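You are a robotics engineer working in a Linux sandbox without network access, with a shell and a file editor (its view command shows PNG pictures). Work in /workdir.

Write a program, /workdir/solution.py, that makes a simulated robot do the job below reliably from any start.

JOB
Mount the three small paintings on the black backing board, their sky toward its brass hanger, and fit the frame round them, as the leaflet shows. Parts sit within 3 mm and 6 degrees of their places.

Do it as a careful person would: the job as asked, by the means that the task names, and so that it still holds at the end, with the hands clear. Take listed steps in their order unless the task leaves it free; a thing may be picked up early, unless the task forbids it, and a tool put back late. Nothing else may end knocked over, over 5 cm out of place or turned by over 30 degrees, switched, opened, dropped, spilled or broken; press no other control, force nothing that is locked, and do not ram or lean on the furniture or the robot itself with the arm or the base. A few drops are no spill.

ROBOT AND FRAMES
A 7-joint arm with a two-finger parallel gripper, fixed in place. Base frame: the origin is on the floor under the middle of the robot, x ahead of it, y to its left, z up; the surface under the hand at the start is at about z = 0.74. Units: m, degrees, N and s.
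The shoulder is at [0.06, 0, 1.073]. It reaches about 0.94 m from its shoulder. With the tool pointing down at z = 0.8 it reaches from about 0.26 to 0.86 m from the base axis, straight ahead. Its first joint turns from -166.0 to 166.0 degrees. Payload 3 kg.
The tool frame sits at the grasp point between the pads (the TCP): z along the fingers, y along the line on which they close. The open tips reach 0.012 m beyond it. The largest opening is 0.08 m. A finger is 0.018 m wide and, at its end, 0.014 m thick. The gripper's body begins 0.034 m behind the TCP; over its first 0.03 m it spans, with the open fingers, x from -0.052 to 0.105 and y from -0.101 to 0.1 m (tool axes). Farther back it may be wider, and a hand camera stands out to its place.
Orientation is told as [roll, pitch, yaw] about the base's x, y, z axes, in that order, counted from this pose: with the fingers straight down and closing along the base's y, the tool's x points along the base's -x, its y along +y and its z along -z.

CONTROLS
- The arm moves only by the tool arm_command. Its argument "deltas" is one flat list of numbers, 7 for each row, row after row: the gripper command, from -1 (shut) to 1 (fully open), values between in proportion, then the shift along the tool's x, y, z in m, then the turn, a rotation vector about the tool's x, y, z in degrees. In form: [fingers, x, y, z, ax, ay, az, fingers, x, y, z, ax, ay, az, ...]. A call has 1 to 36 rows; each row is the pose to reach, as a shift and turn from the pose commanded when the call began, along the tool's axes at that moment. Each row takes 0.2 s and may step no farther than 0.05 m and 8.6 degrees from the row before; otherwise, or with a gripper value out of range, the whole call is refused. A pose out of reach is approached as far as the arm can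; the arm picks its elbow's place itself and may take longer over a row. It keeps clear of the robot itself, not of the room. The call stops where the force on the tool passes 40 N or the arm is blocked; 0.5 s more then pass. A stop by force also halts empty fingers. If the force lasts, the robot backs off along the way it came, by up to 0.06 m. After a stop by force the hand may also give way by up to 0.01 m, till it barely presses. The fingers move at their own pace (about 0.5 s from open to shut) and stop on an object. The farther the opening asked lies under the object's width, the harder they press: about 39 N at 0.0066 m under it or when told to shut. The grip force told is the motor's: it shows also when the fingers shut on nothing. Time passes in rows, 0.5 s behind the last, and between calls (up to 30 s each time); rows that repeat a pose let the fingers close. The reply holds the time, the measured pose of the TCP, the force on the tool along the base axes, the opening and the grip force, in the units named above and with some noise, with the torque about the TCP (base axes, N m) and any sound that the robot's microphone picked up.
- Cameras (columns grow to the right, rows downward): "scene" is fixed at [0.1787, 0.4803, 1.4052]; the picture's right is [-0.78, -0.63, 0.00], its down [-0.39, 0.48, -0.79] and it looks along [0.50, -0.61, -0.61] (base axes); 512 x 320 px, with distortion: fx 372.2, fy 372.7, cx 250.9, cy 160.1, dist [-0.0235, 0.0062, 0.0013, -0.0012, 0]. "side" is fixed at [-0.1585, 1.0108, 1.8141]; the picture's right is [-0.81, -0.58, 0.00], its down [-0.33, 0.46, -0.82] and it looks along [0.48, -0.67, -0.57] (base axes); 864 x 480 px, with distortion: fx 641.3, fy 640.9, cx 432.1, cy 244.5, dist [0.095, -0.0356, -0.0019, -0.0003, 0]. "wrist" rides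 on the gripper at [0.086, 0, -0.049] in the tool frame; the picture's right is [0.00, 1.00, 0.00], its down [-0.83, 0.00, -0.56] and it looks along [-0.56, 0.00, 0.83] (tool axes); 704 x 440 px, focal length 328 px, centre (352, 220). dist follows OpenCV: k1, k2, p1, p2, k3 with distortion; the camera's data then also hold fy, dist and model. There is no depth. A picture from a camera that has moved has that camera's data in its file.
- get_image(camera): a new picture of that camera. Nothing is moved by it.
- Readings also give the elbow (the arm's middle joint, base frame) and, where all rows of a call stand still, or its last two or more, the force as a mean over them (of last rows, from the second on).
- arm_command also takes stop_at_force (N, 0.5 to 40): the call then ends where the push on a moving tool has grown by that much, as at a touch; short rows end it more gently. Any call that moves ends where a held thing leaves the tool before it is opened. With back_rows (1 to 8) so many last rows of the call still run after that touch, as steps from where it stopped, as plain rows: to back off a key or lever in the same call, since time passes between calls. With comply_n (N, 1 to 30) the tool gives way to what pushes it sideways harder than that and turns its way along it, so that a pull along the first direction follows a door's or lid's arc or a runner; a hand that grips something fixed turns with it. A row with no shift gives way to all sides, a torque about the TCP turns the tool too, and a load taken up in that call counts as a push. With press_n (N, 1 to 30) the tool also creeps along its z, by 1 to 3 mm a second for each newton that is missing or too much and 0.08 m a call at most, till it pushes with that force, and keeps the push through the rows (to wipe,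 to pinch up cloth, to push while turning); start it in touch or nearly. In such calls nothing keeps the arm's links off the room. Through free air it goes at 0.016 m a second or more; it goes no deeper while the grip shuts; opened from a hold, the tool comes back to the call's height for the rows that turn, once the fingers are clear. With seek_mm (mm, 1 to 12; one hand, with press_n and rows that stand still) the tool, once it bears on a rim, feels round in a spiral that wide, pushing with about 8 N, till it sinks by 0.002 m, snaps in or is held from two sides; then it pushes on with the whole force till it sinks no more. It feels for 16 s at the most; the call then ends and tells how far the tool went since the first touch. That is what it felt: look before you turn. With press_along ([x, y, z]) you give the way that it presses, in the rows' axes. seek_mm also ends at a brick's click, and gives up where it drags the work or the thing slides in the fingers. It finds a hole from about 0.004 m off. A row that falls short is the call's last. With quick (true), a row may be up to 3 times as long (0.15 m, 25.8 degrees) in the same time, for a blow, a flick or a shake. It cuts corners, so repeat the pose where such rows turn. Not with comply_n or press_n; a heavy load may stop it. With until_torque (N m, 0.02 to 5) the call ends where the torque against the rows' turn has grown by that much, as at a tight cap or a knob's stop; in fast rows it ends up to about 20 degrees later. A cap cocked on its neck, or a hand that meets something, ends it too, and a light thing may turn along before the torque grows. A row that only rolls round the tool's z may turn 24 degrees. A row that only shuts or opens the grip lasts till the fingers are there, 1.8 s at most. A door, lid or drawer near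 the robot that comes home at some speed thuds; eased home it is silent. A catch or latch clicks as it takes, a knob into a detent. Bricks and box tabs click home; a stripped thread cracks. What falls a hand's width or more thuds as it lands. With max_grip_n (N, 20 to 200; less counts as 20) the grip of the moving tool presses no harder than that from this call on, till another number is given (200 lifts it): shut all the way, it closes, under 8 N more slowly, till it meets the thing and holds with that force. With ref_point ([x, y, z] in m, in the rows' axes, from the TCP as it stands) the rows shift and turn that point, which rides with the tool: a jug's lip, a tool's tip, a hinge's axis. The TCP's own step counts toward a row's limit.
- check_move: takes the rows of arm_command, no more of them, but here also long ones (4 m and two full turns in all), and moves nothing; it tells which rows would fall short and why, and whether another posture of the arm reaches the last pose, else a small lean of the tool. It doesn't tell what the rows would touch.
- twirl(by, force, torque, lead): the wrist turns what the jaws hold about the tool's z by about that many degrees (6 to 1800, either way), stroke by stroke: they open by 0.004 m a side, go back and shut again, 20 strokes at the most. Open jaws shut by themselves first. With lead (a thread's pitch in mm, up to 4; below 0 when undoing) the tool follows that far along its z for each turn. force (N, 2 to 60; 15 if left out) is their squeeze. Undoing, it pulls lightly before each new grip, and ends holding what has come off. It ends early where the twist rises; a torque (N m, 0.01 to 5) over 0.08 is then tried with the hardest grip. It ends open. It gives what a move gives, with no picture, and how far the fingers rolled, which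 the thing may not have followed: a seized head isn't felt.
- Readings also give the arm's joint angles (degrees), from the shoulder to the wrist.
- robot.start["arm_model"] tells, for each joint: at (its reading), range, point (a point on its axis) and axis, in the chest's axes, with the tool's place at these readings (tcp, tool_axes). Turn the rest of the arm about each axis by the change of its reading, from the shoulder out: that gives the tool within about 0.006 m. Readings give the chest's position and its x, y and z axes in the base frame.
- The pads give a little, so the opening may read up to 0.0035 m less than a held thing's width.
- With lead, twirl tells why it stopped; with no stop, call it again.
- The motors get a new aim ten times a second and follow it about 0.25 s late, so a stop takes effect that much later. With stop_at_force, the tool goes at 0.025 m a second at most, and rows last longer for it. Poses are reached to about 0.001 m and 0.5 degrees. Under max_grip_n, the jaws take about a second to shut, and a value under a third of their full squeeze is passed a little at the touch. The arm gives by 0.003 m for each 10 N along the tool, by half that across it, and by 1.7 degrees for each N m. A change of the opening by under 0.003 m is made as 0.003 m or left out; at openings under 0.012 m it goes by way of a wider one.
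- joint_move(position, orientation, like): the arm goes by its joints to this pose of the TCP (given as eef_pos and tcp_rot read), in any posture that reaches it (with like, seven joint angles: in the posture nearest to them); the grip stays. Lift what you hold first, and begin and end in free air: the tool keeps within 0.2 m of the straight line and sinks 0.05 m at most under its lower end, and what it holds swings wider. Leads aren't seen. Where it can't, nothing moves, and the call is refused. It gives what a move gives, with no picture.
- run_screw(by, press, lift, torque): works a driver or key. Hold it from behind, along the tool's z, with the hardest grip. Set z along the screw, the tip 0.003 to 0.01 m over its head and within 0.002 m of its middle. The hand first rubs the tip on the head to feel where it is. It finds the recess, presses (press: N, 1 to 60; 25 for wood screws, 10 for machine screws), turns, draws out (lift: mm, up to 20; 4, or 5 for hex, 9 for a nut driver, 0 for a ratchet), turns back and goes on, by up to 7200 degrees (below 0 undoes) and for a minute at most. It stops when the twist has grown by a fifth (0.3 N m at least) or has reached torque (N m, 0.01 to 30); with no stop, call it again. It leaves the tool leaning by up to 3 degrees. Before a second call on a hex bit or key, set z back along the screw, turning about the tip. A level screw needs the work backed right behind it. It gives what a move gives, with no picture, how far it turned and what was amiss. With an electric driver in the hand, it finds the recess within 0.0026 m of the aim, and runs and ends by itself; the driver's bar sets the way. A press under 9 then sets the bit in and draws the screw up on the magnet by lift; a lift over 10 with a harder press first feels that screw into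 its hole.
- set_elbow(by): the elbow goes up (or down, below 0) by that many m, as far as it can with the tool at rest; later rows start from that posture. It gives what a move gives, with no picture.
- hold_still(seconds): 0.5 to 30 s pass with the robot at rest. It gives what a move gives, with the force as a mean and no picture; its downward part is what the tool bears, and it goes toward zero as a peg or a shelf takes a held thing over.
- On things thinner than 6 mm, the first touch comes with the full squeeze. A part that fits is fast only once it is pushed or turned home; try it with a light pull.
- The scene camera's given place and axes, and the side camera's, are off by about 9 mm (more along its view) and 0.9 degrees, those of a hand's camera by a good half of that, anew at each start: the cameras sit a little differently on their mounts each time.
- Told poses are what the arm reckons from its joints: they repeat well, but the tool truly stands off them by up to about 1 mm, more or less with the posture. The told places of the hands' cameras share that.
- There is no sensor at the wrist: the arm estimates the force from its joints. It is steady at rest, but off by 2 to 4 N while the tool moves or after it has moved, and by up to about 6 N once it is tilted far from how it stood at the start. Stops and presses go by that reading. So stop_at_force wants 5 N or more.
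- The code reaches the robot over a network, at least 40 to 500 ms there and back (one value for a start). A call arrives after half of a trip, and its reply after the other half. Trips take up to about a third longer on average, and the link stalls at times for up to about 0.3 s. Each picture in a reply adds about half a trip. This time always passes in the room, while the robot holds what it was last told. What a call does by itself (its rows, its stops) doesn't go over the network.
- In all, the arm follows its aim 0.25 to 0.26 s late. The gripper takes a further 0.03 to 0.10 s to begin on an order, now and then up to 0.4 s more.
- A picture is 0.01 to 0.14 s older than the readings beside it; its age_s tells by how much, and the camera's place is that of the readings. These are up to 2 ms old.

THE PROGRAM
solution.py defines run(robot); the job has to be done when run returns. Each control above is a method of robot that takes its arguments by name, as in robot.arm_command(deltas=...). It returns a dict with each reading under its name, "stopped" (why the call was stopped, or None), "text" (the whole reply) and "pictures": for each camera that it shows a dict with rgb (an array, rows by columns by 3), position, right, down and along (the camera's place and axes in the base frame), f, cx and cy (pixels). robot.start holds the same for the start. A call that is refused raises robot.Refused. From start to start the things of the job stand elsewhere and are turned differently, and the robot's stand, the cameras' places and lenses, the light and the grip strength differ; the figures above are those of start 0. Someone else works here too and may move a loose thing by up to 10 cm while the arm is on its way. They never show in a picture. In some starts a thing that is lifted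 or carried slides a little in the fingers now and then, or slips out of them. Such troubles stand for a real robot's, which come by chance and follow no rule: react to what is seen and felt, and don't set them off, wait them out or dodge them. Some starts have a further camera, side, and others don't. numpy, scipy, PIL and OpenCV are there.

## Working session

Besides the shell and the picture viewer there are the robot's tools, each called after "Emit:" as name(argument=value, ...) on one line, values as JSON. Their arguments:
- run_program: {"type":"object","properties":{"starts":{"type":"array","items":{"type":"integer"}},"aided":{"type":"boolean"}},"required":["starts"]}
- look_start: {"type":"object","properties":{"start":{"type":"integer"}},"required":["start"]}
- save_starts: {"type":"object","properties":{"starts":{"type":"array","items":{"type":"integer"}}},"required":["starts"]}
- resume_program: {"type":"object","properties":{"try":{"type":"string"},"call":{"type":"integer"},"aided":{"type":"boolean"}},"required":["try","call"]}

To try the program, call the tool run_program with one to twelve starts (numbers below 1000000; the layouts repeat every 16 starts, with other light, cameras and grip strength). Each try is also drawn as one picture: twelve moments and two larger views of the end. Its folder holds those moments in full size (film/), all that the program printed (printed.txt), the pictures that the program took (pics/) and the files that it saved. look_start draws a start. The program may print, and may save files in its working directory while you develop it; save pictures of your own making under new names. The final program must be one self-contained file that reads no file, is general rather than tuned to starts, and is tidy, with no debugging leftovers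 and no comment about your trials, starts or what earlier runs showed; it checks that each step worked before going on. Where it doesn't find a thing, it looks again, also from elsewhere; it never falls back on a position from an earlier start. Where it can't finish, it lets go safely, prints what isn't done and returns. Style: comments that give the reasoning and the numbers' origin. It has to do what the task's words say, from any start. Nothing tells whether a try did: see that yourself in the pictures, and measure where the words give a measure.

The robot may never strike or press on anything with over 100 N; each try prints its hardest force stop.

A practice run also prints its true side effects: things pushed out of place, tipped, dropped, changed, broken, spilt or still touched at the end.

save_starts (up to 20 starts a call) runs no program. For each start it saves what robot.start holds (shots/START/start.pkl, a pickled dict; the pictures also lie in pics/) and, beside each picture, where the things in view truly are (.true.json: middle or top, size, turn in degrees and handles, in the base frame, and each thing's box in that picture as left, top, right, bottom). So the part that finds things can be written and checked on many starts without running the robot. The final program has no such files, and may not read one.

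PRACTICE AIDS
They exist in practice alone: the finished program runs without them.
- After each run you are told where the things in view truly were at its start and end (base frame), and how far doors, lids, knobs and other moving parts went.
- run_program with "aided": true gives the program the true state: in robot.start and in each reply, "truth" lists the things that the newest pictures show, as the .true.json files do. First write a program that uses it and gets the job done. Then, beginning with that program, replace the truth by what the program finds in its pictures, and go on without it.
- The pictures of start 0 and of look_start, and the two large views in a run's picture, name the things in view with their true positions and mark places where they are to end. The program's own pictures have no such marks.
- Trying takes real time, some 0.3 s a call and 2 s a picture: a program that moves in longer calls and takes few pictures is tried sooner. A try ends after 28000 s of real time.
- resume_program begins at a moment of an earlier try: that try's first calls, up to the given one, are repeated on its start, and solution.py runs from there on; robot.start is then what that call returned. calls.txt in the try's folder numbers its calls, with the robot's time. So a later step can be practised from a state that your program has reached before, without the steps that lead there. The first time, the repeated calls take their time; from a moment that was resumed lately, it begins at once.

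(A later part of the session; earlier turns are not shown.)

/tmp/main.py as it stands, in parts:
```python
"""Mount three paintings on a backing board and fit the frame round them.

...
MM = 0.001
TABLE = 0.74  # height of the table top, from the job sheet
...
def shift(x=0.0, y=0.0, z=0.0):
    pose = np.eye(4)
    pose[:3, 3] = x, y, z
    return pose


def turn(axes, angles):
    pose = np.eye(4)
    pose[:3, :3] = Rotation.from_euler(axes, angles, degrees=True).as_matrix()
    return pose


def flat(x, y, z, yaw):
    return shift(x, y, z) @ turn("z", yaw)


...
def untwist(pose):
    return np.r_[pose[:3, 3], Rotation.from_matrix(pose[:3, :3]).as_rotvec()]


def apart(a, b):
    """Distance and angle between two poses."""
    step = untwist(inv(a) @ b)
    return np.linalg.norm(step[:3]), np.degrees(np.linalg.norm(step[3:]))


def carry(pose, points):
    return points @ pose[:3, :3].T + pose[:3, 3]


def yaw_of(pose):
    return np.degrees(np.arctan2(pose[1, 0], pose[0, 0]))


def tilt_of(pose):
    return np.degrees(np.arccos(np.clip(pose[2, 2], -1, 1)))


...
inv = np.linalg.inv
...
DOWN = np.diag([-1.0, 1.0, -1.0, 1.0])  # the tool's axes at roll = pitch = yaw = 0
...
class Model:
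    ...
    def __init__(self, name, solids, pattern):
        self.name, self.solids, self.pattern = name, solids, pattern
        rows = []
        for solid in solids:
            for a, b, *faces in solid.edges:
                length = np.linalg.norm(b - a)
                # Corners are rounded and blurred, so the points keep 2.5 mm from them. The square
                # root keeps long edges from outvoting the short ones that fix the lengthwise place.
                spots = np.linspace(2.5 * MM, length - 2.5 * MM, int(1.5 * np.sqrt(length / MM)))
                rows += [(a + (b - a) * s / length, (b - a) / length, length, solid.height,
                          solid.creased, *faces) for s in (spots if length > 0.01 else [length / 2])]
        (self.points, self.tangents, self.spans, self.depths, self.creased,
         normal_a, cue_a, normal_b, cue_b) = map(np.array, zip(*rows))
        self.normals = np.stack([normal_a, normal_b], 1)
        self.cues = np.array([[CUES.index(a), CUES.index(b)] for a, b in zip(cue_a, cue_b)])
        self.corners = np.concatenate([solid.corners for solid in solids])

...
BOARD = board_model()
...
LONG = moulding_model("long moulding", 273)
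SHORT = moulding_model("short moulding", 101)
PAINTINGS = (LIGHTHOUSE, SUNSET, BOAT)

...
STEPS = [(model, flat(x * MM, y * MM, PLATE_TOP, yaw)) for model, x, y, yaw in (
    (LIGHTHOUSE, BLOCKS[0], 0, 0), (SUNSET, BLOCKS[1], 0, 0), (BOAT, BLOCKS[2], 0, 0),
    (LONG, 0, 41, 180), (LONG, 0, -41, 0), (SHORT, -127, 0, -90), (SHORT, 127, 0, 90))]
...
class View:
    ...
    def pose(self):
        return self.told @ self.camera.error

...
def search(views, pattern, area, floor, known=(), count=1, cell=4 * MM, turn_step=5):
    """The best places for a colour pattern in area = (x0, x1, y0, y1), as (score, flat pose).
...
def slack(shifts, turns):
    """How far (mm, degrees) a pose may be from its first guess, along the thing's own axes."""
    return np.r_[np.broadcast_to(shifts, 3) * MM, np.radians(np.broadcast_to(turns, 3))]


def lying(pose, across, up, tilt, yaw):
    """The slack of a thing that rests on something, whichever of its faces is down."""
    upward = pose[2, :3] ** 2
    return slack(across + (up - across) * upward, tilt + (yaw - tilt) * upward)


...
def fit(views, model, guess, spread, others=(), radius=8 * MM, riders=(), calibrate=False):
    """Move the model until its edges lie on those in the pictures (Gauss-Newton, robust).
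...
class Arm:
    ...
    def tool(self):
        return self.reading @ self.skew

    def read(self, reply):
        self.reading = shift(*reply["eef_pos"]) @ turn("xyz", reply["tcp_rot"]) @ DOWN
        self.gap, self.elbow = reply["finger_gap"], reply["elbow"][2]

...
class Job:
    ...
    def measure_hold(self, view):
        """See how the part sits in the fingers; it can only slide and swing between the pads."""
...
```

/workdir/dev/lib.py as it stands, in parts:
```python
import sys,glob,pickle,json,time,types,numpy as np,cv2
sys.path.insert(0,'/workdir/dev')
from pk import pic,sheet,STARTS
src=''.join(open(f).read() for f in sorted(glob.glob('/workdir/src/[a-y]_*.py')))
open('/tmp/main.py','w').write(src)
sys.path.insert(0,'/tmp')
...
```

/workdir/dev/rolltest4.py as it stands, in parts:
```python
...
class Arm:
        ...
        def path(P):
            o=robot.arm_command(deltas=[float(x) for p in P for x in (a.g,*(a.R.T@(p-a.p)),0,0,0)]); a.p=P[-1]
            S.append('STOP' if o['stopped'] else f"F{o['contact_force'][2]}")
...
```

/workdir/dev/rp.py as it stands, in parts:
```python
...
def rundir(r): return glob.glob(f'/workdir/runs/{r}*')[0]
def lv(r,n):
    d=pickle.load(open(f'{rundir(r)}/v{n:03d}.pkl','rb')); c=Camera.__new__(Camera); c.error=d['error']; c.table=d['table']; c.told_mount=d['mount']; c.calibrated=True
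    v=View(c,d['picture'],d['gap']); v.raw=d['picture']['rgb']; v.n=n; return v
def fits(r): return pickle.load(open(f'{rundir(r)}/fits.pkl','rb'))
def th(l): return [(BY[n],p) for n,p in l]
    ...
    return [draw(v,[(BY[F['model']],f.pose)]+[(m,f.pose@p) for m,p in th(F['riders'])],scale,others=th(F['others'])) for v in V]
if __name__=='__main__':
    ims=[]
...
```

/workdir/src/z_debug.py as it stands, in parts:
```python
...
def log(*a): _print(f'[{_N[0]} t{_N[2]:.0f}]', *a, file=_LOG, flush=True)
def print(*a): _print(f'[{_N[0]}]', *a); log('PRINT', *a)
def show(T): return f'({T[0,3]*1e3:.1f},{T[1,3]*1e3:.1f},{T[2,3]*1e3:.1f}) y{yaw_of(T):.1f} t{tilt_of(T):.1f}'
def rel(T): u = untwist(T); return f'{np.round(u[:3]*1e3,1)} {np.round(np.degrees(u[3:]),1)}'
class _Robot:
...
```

View /tmp/a.png

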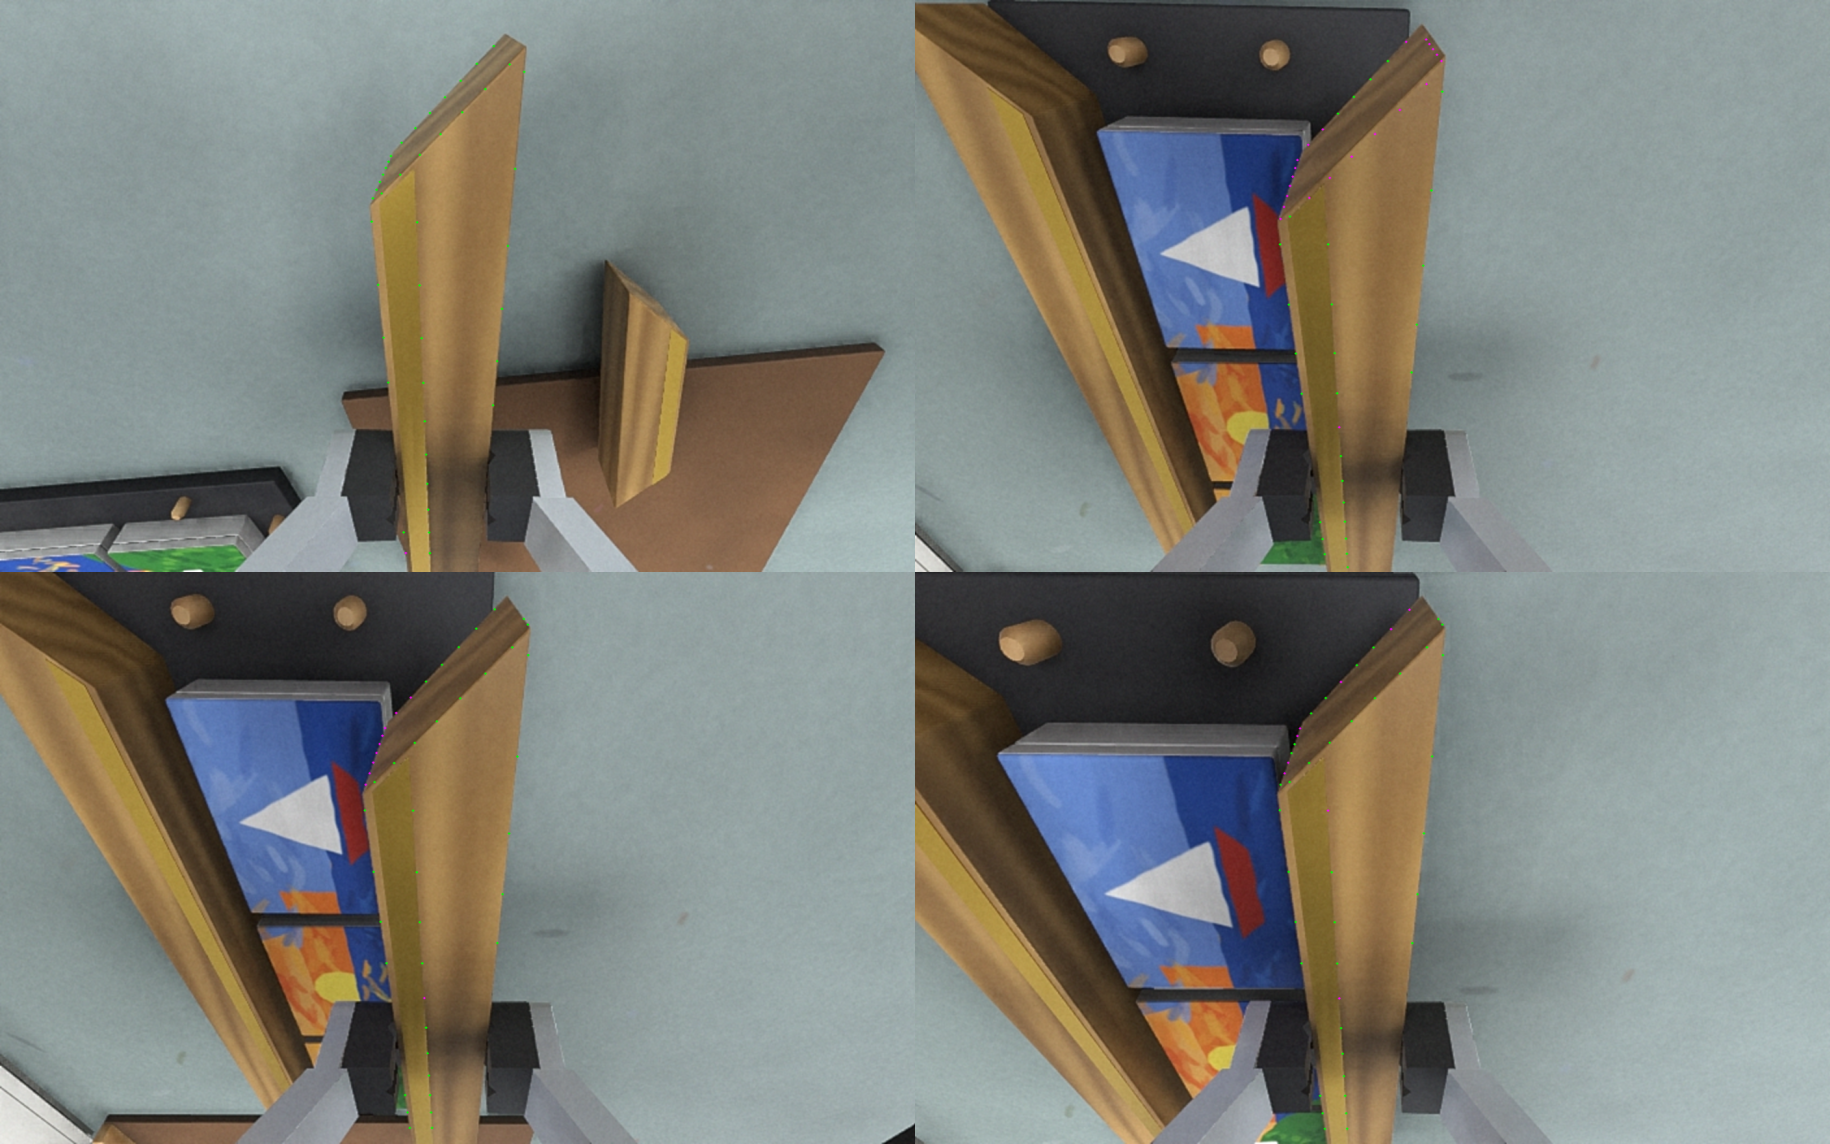

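```bash
cd /workdir && cat > /tmp/o.py <<'E'
import sys; sys.path.insert(0,'/workdir/dev')
from rp import *
import main
r='024_start33'
F=fits(r)
def rel(T): u = untwist(T); return f'{np.round(u[:3]*1e3,1)} {np.round(np.degrees(u[3:]),1)}'
def H(hold): return rel(inv(hold) @ DOWN @ (turn('z', 180) if hold[0, 0] > 0 else np.eye(4)))
v0=lv(r,188); h0=inv(v0.tool)@F[245]['pose']
src=open('/tmp/main.py').read().replace('int(1.5 * np.sqrt(length / MM))','int(length/(2*MM))')
ns={}; exec(src,ns); L2=ns['LONG']
for n,k in ((188,245),(190,246),(196,302),(199,304),(207,359)):
    v=lv(r,n); oth=th(F[k]['others'])
    for M,name in ((LONG,'old'),(L2,'dense')):
        res=[]
        for x in (0,-2,2):
            for sw in (0,-2,2,-4,4):
                f=fit([v],M,v.tool@shift(x*MM)@turn('y',sw)@h0,slack((5,.2,5),(.2,6,.2)),oth,3*MM)
                res.append((f.hits,round(f.share,2),H(inv(v.tool)@f.pose)))
        res.sort(reverse=True)
        print(n,name,res[0],res[5],res[-1])
E
python /tmp/o.py
```

```text
188 old (np.int64(42), np.float64(0.98), '[52.2  1.2 29.5] [-0.1 -0.1  0.6]') (np.int64(42), np.float64(0.98), '[52.1  1.2 29.4] [-0.1 -0.1  0.6]') (np.int64(42), np.float64(0.98), '[52.1  1.2 29.3] [-0.  -0.1  0.6]')
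188 dense (np.int64(146), np.float64(0.94), '[52.1  1.2 29.3] [-0.1 -0.1  0.6]') (np.int64(146), np.float64(0.94), '[52.1  1.2 29.3] [-0.1 -0.1  0.6]') (np.int64(146), np.float64(0.94), '[52.1  1.2 29.3] [-0.  -0.1  0.6]')
190 old (np.int64(36), np.float64(0.75), '[52.6  1.1 30. ] [-0.1  4.5  0.5]') (np.int64(34), np.float64(0.74), '[52.6  1.1 30. ] [-0.1  4.5  0.5]') (np.int64(30), np.float64(0.61), '[55.8  1.1 29.9] [0.  4.5 0.5]')
190 dense (np.int64(150), np.float64(0.89), '[52.6  1.2 30. ] [-0.1  4.6  0.4]') (np.int64(149), np.float64(0.88), '[52.6  1.2 30. ] [-0.1  4.6  0.4]') (np.int64(134), np.float64(0.78), '[55.1  1.1 30.1] [-0.   4.7  0.5]')
196 old (np.int64(40), np.float64(0.82), '[52.7  1.1 30.1] [-0.1  4.5  0.4]') (np.int64(37), np.float64(0.8), '[52.7  1.1 30.1] [-0.1  4.5  0.5]') (np.int64(33), np.float64(0.69), '[54.8  1.1 30.3] [-0.1  4.7  0.4]')
196 dense (np.int64(152), np.float64(0.9), '[52.7  1.2 30. ] [-0.1  4.5  0.4]') (np.int64(151), np.float64(0.89), '[52.7  1.2 30. ] [-0.1  4.5  0.4]') (np.int64(138), np.float64(0.81), '[54.8  1.2 30. ] [-0.1  4.5  0.4]')
199 old (np.int64(36), np.float64(0.86), '[52.8  1.2 27.6] [-0.   1.3  0.5]') (np.int64(36), np.float64(0.78), '[52.6  1.1 30.2] [-0.1  4.4  0.4]') (np.int64(29), np.float64(0.62), '[54.3  1.1 29.8] [0.  4.  0.5]')
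199 dense (np.int64(152), np.float64(0.89), '[52.6  1.2 30. ] [-0.1  4.3  0.4]') (np.int64(152), np.float64(0.89), '[52.6  1.2 30. ] [-0.1  4.3  0.4]') (np.int64(136), np.float64(0.8), '[54.4  1.2 30. ] [-0.   4.4  0.4]')
207 old (np.int64(33), np.float64(0.75), '[52.5  1.1 29.9] [-0.1  3.   0.3]') (np.int64(33), np.float64(0.67), '[56.2  1.  30.5] [0.  4.1 0.5]') (np.int64(26), np.float64(0.62), '[53.7  1.1 27.4] [-0.  -0.1  0.5]')
207 dense (np.int64(137), np.float64(0.85), '[52.5  1.2 29.9] [-0.1  3.1  0.3]') (np.int64(137), np.float64(0.85), '[52.5  1.2 29.9] [-0.1  3.1  0.3]') (np.int64(128), np.float64(0.79), '[55.3  1.1 30.1] [-0.1  3.3  0.3]')
```

```bash
cd /workdir && for r in 015_start3{3,4,5,6} 023_start{37,38,47} 024_start{33,37,39,40}; do echo == $r $(grep '< calibrate' runs/$r/log.txt | head -1| cut -c1-110); awk '/> take long/{f=1} f&&/< measure_hold/{print; f=0}' runs/$r/log.txt | cut -c1-75 | head -3; done; grep '< inspect' runs/024_start33/log.txt | cut -c1-120; grep -i 'board' runs/024_start33/printed.txt | head; ls runs/024_start33 | grep -v '^v'
```

```text
== 015_start33 [12 t33] < calibrate cam [ 3.4 0.3 -3.5] [ 0.5 0.2 -0.3] board (589.3,-143.0,740.0) y-89.9 t0.0 leaflet (809
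== 015_start34 [12 t32] < calibrate cam [-1.5 -3. 1.9] [-0.2 0.1 0.4] board (599.4,-28.5,740.0) y-89.9 t0.0 leaflet (816.
== 015_start35 [12 t32] < calibrate cam [-6.1 -6.7 10.3] [-0.5 0.7 -0.1] board (699.6,-79.9,740.0) y-90.1 t0.0 leaflet (919.
== 015_start36 [12 t34] < calibrate cam [-4.7 0.9 -1.5] [0.4 0.1 0.4] board (598.5,-129.3,740.0) y-90.0 t0.0 leaflet (814.8,
== 023_start37 [12 t33] < calibrate cam [ 0.6 3.3 -13.1] [-0.3 0.1 0.7] board (697.9,-181.1,740.0) y-90.2 t0.0 leaflet (
[134 t253] < measure_hold [-53.1   0.2  29.3] [ 0.1 -0.1 -0.1] part (716.0,
[162 t300] < measure_hold [-52.7   0.1  28.2] [ 0.5  0.2 -0.1] part (732.7,
== 023_start38 [12 t32] < calibrate cam [-5. 1.3 -5.1] [ 0.4 -0.2 0.4] board (649.6,-130.1,740.0) y-89.9 t0.0 leaflet (862
[139 t229] < measure_hold [-43.6  -0.6  37.6] [-0.3 -7.  -1.1] part (676.3,
[161 t272] < measure_hold [-53.4   0.4  28.6] [ 0.9 -0.2 -0.3] part (491.3,
[189 t311] < measure_hold [-53.7   0.5  28.9] [-0.3  0.2  0. ] part (666.2,
== 023_start47 [12 t31] < calibrate cam [-0.7 -0.9 0.8] [-0.2 -0.6 -0.5] board (599.2,-80.3,740.0) y-89.7 t0.0 leaflet (806.
[117 t188] < measure_hold [-53.1   0.4  28.1] [ 0.1 -0.  -0.1] part (624.1,
[141 t234] < measure_hold [-53.1   0.4  28.3] [ 0.5  0.6 -0.2] part (490.0,
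[169 t272] < measure_hold [-53.    0.4  29.4] [ 0.3  0.1 -0.2] part (621.9,
== 024_start33 [12 t33] < calibrate cam [ 3.4 0.4 -3.5] [ 0.5 0.2 -0.3] board (589.3,-143.0,740.0) y-89.8 t0.0 leaflet (809
[136 t244] < measure_hold [-53.6  -1.4  28. ] [1.2 0.1 0.3] part (633.5,-34
[188 t326] < measure_hold [52.1  1.2 29.4] [-0.  -0.1  0.6] part (493.0,87.
[287 t503] < measure_hold [-107.1   -1.4   32.5] [  2.5 -17.1  -0.5] part (
== 024_start37 [12 t33] < calibrate cam [ 0.5 3.3 -13.1] [-0.3 0.1 0.7] board (697.9,-181.0,740.0) y-90.2 t0.0 leaflet (
[244 t444] < measure_hold [-53.1   0.3  29.5] [-0.3  0.1 -0.1] part (714.2,
[289 t524] < measure_hold [-53.5   0.2  28. ] [ 0.3 -0.4  0.1] part (727.0,
== 024_start39 [12 t31] < calibrate cam [-3. -2.6 2.7] [ 0.4 -0.1 0.5] board (600.6,168.8,740.0) y-89.9 t0.0 leaflet (808.
[145 t227] < measure_hold [-52.5   1.1  28.6] [-0.3  0.  -0.3] part (629.5,
[175 t268] < measure_hold [-53.5   1.1  29.2] [-0.5 -0.3 -0.4] part (635.4,
== 024_start40 [12 t32] < calibrate cam [ 0.4 -0.8 7.8] [0. 0.3 0.8] board (698.5,-180.6,740.0) y-90.1 t0.0 leaflet (915.4,
[273 t436] < measure_hold [-53.1   0.6  29.5] [0.1 0.2 0.1] part (733.7,-39
[301 t476] < measure_hold [-53.    0.7  29.7] [-0.4 -0.4 -0.1] part (733.5,
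[29 t69] < inspect [] board (589.4,-142.9,740.0) y-89.9 t0.0
[63 t129] < inspect [0] board (589.8,-142.7,740.0) y-90.1 t0.0
[91 t172] < inspect [0, 1] board (590.0,-142.7,740.0) y-90.0 t0.0
[122 t226] < inspect [0, 1, 2] board (590.2,-142.8,740.0) y-90.0 t0.0
[152 t270] < inspect [0, 1, 2, 3] board (590.3,-142.4,740.0) y-89.9 t0.0
[170 t295] < inspect [0, 1, 2, 3] board (590.5,-142.3,740.0) y-89.9 t0.0
[214 t363] < inspect [0, 1, 2, 3] board (590.8,-142.2,740.0) y-89.9 t0.0
[219 t370] < inspect [0, 1, 2, 3] board (590.6,-142.1,740.0) y-89.9 t0.0
[244 t420] < inspect [0, 1, 2, 3] board (590.8,-142.1,740.0) y-90.0 t0.0
[269 t468] < inspect [0, 1, 2, 3] board (590.8,-142.0,740.0) y-89.9 t0.0
[301 t523] < inspect [0, 1, 2, 3, 4] board (591.1,-144.3,740.0) y-90.3 t0.0
[333 t578] < inspect [0, 1, 2, 3, 4, 5] board (591.3,-143.8,740.0) y-90.4 t0.0
[361 t617] < inspect [0, 1, 2, 3, 4, 5, 6] board (591.4,-144.0,740.0) y-90.2 t0.0
calls.txt
film
film.png
fits.pkl
log.txt
pics
printed.txt
solution.py
```

```bash
cd /workdir && cat > /tmp/o.py <<'E'
import sys; sys.path.insert(0,'/workdir/dev')
from rp import *
import main
r='024_start33'
F=fits(r)
def sh(T): return f'({T[0,3]*1e3:.1f},{T[1,3]*1e3:.1f},{T[2,3]*1e3:.1f}) yaw {yaw_of(T):.2f} t{tilt_of(T):.1f}'
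src=open('/tmp/main.py').read().replace('int(1.5 * np.sqrt(length / MM))','int(length/(2*MM))')
ns={}; exec(src,ns); L2=ns['LONG']; B2=ns['BOARD']
ks=[k for k,f in enumerate(F) if f['model']=='backing board' and 150<=f['call']<=219]
for k in ks:
    f=F[k]; V=[lv(r,n) for n in f['views']]; rid=[(m,f['pose']@p) for m,p in th(f['riders'])]
    oth=th(f['others'])
    b=fit(V,B2,f['pose'],lying(f['pose'],3,.05,.01,1),oth+rid,2*MM)
    s=f['pose']@STEPS[3][1]
    l=fit(V,L2,s,lying(s,3,1,.5,1),[o for o in oth if apart(o[1],s)[0]>.01]+[(BOARD,f['pose'])],2*MM)
    print(f['views'],'joint',sh(f['pose']),'| board',sh(b.pose),b.hits,'| long',sh(l.pose),l.hits)
E
python /tmp/o.py
```

```text
[150, 152] joint (590.3,-142.4,740.0) yaw -89.92 t0.0 | board (590.3,-142.4,739.9) yaw -89.92 t0.0 472 | long (631.4,-142.2,748.7) yaw 90.11 t0.2 910
[168, 170] joint (590.5,-142.3,740.0) yaw -89.94 t0.0 | board (590.5,-142.4,740.0) yaw -89.98 t0.0 288 | long (631.4,-142.3,749.1) yaw 90.14 t0.2 902
[190] joint (590.7,-142.8,740.0) yaw -90.18 t0.0 | board (589.9,-142.8,740.0) yaw -89.98 t0.0 40 | long (631.0,-143.2,749.9) yaw 89.79 t0.2 264
[192] joint (591.2,-142.8,740.0) yaw -90.25 t0.0 | board (590.0,-142.9,740.0) yaw -89.94 t0.0 70 | long (631.2,-143.3,750.1) yaw 89.73 t0.2 255
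[194] joint (591.1,-142.8,740.0) yaw -90.28 t0.0 | board (589.9,-142.9,740.0) yaw -89.93 t0.0 20 | long (631.1,-143.4,750.1) yaw 89.80 t0.2 252
[196] joint (591.5,-142.8,740.0) yaw -90.55 t0.0 | board (590.2,-143.0,740.0) yaw -90.08 t0.0 13 | long (631.1,-143.4,749.9) yaw 89.52 t0.3 186
[202] joint (591.2,-142.7,740.0) yaw -90.29 t0.0 | board (590.2,-142.8,740.0) yaw -89.95 t0.0 20 | long (631.4,-143.1,749.8) yaw 89.74 t0.2 257
[204] joint (591.3,-142.8,740.0) yaw -90.29 t0.0 | board (590.2,-142.8,740.0) yaw -89.92 t0.0 63 | long (631.1,-143.2,750.1) yaw 89.53 t0.3 193
[212, 214] joint (590.8,-142.2,740.0) yaw -89.94 t0.0 | board (591.0,-142.2,740.0) yaw -90.01 t0.0 260 | long (631.6,-142.2,749.3) yaw 90.17 t0.3 896
[217, 219] joint (590.6,-142.1,740.0) yaw -89.94 t0.0 | board (590.4,-142.1,740.0) yaw -90.00 t0.0 260 | long (631.8,-141.9,748.5) yaw 90.12 t0.2 881
```

```bash
cd /workdir
cat > dev/seated.py <<'E'
"""part vs seat in the pictures taken while the part is seated and still held"""
import sys,re; sys.path.insert(0,'/workdir/dev')
from rp import *
import main
src=open('/tmp/main.py').read().replace('int(1.5 * np.sqrt(length / MM))','int(length/(2*MM))')
ns={}; exec(src,ns)
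DN={m.name:m for m in (ns['BOARD'],*ns['PAINTINGS'],ns['LONG'],ns['SHORT'])}
def cases():
    for r in ('023_start37','023_start38','023_start47','024_start33','024_start37','024_start39','024_start40'):
        F=fits(r); step=None; L=open(rundir(r)+'/log.txt').read().split('\n')
        for i,l in enumerate(L):
            m=re.search(r'> mount (\d)',l)
            if m: step=int(m[1])
            if '> inspect' in l or '> take' in l: step=None
            m=re.match(r'\[(\d+) .*< measure_hold.*part \(([-\d.]+),([-\d.]+),([-\d.]+)\)',l)
            if m and step is not None and 748<float(m[4])<751.5:
                n=int(m[1]); pf=[f for f in F if f['call']==n][0]; bf=[f for f in F if f['call']<n and f['model']=='backing board'][-1]
                yield r,n,step,pf,bf
def ends(M,E):
    p=np.array([[-1,0,0],[1,0,0]])*{LONG:.085,SHORT:.018}.get(M,.022); d=(carry(E,p)-p)*1e3
    return np.r_[d[:,0].mean(),d[:,1],d[:,2].mean()]
if __name__=='__main__':
  R={}
  for r,n,step,pf,bf in cases():
    v=lv(r,n); M,seat=STEPS[step]
    if M in PAINTINGS: continue
    P=fit([v],DN[M.name],pf['pose'],slack((5,.5,5),(.3,6,.5)),th(pf['others']),2*MM).pose
    g=flat(*bf['pose'][:2,3],TABLE,yaw_of(bf['pose'])); oth=[(M,P)]+[o for o in th(bf['others']) if o[0] in PAINTINGS]; rid=th(bf['riders'])
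    out=[]
    for name,B,sp,ri in (('old',BOARD,lying(g,3,.05,.01,1),rid),('z',BOARD,lying(g,3,1,.01,1),rid),('zt',BOARD,lying(g,3,1,.3,1),rid),('dz.1',DN[BOARD.name],lying(g,3,1,.01,.1),rid),('dz',DN[BOARD.name],lying(g,3,1,.01,1),rid),('dzt',DN[BOARD.name],lying(g,3,1,.3,1),rid),('dzt0',DN[BOARD.name],lying(g,3,1,.3,1),None)):
        b=fit([v],B,g,sp,oth+([(m,g@p) for m,p in rid] if ri is None else []),5*MM,ri or ())
        e=ends(M,inv(b.pose@seat)@P); R.setdefault((M.name,name),[]).append(e); out.append(f'{name} {np.round(e,1)}')
    print(r[4:],n,step,*out[0:1],*out[4:6])
  for k,e in R.items(): print(k,len(e),'mean',np.round(np.mean(e,0),2),'rms',np.round(np.sqrt(np.mean(np.square(e),0)),2))
E
python dev/seated.py
```

```text
start37 141 3 old [-0.2 -0.1 -0.4  0.2] dz [-0.3 -0.1 -0.3  0.2] dzt [-0.3 -0.2 -0.5  0.8]
start37 169 4 old [-0.4 -0.2 -1.   0.6] dz [-0.3  0.3  0.4  0.1] dzt [-0.3  0.2  0.3 -0.3]
start37 197 5 old [-0.3  0.6  0.5  0.4] dz [-0.2  0.3  0.3  0.3] dzt [-0.2  0.3  0.2  0.2]
start38 168 3 old [-0.2 -0.1 -0.3  0.5] dz [-0.1 -0.1 -0.1  0.5] dzt [-0.2 -0.2 -0.5  0.9]
start38 196 4 old [-0.3 -0.  -0.3  0.4] dz [-0.2  0.4  0.5 -0. ] dzt [-0.2  0.3  0.4 -0. ]
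start38 224 5 old [0.2 0.7 0.9 1.3] dz [-0.5  0.5  0.5  1.8] dzt [-0.5  0.6  0.6  1.8]
start38 253 6 old [-1.5  0.9  0.8  1.2] dz [-1.3  0.8  0.6  0.8] dzt [-1.3  0.8  0.7  0.6]
start47 148 3 old [-0.7 -0.2 -0.1  0.7] dz [-0.8 -0.5 -0.3  1. ] dzt [-0.8 -0.6 -0.4  1.5]
start47 176 4 old [-0.6  0.3  0.2  0.1] dz [-0.6  0.4  0.5 -0. ] dzt [-0.5  0.3  0.5 -0.2]
start47 204 5 old [1.  0.9 0.9 0.7] dz [0.9 0.8 0.8 0.5] dzt [0.9 0.8 0.8 0.4]
start47 271 6 old [0.5 0.5 0.6 0.9] dz [0.2 0.4 0.6 0.6] dzt [0.3 0.4 0.5 0.7]
start33 145 3 old [-0.5 -0.3 -0.8  0.5] dz [-0.5 -0.3 -0.8  0.5] dzt [-0.4 -0.3 -0.7  0.7]
start33 294 4 old [-1.3 -0.2 -2.5  0.5] dz [-1.4  0.2 -0.1  0.7] dzt [-1.2  0.3  0.3  0.7]
start33 325 5 old [-0.5  0.2  0.4 -0. ] dz [-0.9  0.3  0.5  0.4] dzt [-0.9  0.3  0.5  0.3]
start33 354 6 old [0.6 0.5 0.7 0.4] dz [0.5 0.5 0.5 0.3] dzt [0.5 0.4 0.5 0. ]
start37 251 3 old [-0.2 -0.  -0.6  0.4] dz [-0.2 -0.  -0.4  0.3] dzt [-0.2 -0.1 -0.5  0.8]
start37 296 4 old [-0.4 -0.3 -1.1  0.5] dz [-0.3  0.2  0.3 -0.1] dzt [-0.3  0.1  0.2 -0.3]
start37 324 5 old [-0.6  0.2  0.2  0.3] dz [-0.5  0.2  0.1  0.3] dzt [-0.5  0.2  0.2  0.1]
start39 154 3 old [-0.5  0.3 -0.  -0. ] dz [-0.6 -0.7  1.7  0.1] dzt [-0.5  0.7  3.6 -0.8]
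start39 184 4 old [-0.2 -0.1 -0.1  0.3] dz [-0.1  0.5  0.6 -0.3] dzt [-0.1  0.3  0.5 -0.2]
start39 214 5 old [-0.1  0.5  0.7  1.7] dz [-0.7  0.1  0.1  2.1] dzt [-0.6  0.1  0.1  1.8]
start39 242 6 old [0.5 0.4 0.3 0.9] dz [0.5 0.3 0.2 0.8] dzt [0.6 0.3 0.1 0.4]
start40 280 3 old [-0.4 -0.1 -0.6 -0. ] dz [-0.2  0.1 -0.2 -0.3] dzt [-0.3 -0.1 -0.2  0.1]
start40 308 4 old [-0.1  0.1 -0.3  0.3] dz [0.1 0.4 0.5 0. ] dzt [ 0.1  0.4  0.7 -0.1]
start40 337 5 old [-0.8  0.8  0.8  0.2] dz [-1.4  0.9  0.7  0.5] dzt [-1.3  0.7  0.5  0.1]
start40 393 6 old [-0.8  0.6  0.4  0.8] dz [-1.   0.7  0.4  1. ] dzt [-0.9  0.6  0.3  0.6]
('long moulding', 'old') 14 mean [-0.43 -0.06 -0.57  0.36] rms [0.53 0.18 0.86 0.42]
('long moulding', 'z') 14 mean [-0.4   0.05 -0.36  0.24] rms [0.53 0.29 0.83 0.42]
('long moulding', 'zt') 14 mean [-0.35  0.02 -0.19  0.32] rms [0.45 0.27 0.66 0.57]
('long moulding', 'dz.1') 14 mean [-0.39  0.1  -0.02  0.2 ] rms [0.51 0.28 0.35 0.39]
('long moulding', 'dz') 14 mean [-0.39  0.06  0.15  0.18] rms [0.52 0.35 0.61 0.4 ]
('long moulding', 'dzt') 14 mean [-0.36  0.09  0.28  0.26] rms [0.47 0.35 1.05 0.66]
('long moulding', 'dzt0') 14 mean [-0.36  0.06  0.24  0.45] rms [0.45 0.32 1.03 0.67]
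('short moulding', 'old') 12 mean [-0.13  0.58  0.59  0.74] rms [0.7  0.61 0.64 0.88]
('short moulding', 'z') 12 mean [-0.03  0.51  0.54  0.44] rms [0.67 0.55 0.61 0.61]
('short moulding', 'zt') 12 mean [0.07 0.58 0.63 0.24] rms [0.69 0.62 0.69 0.53]
('short moulding', 'dz.1') 12 mean [-0.32  0.51  0.48  0.77] rms [0.79 0.56 0.53 0.95]
('short moulding', 'dz') 12 mean [-0.35  0.48  0.44  0.78] rms [0.81 0.54 0.49 0.96]
('short moulding', 'dzt') 12 mean [-0.32  0.47  0.42  0.58] rms [0.77 0.52 0.48 0.8 ]
('short moulding', 'dzt0') 12 mean [-0.3  -0.19 -0.25  0.74] rms [0.81 0.62 0.65 0.89]
```

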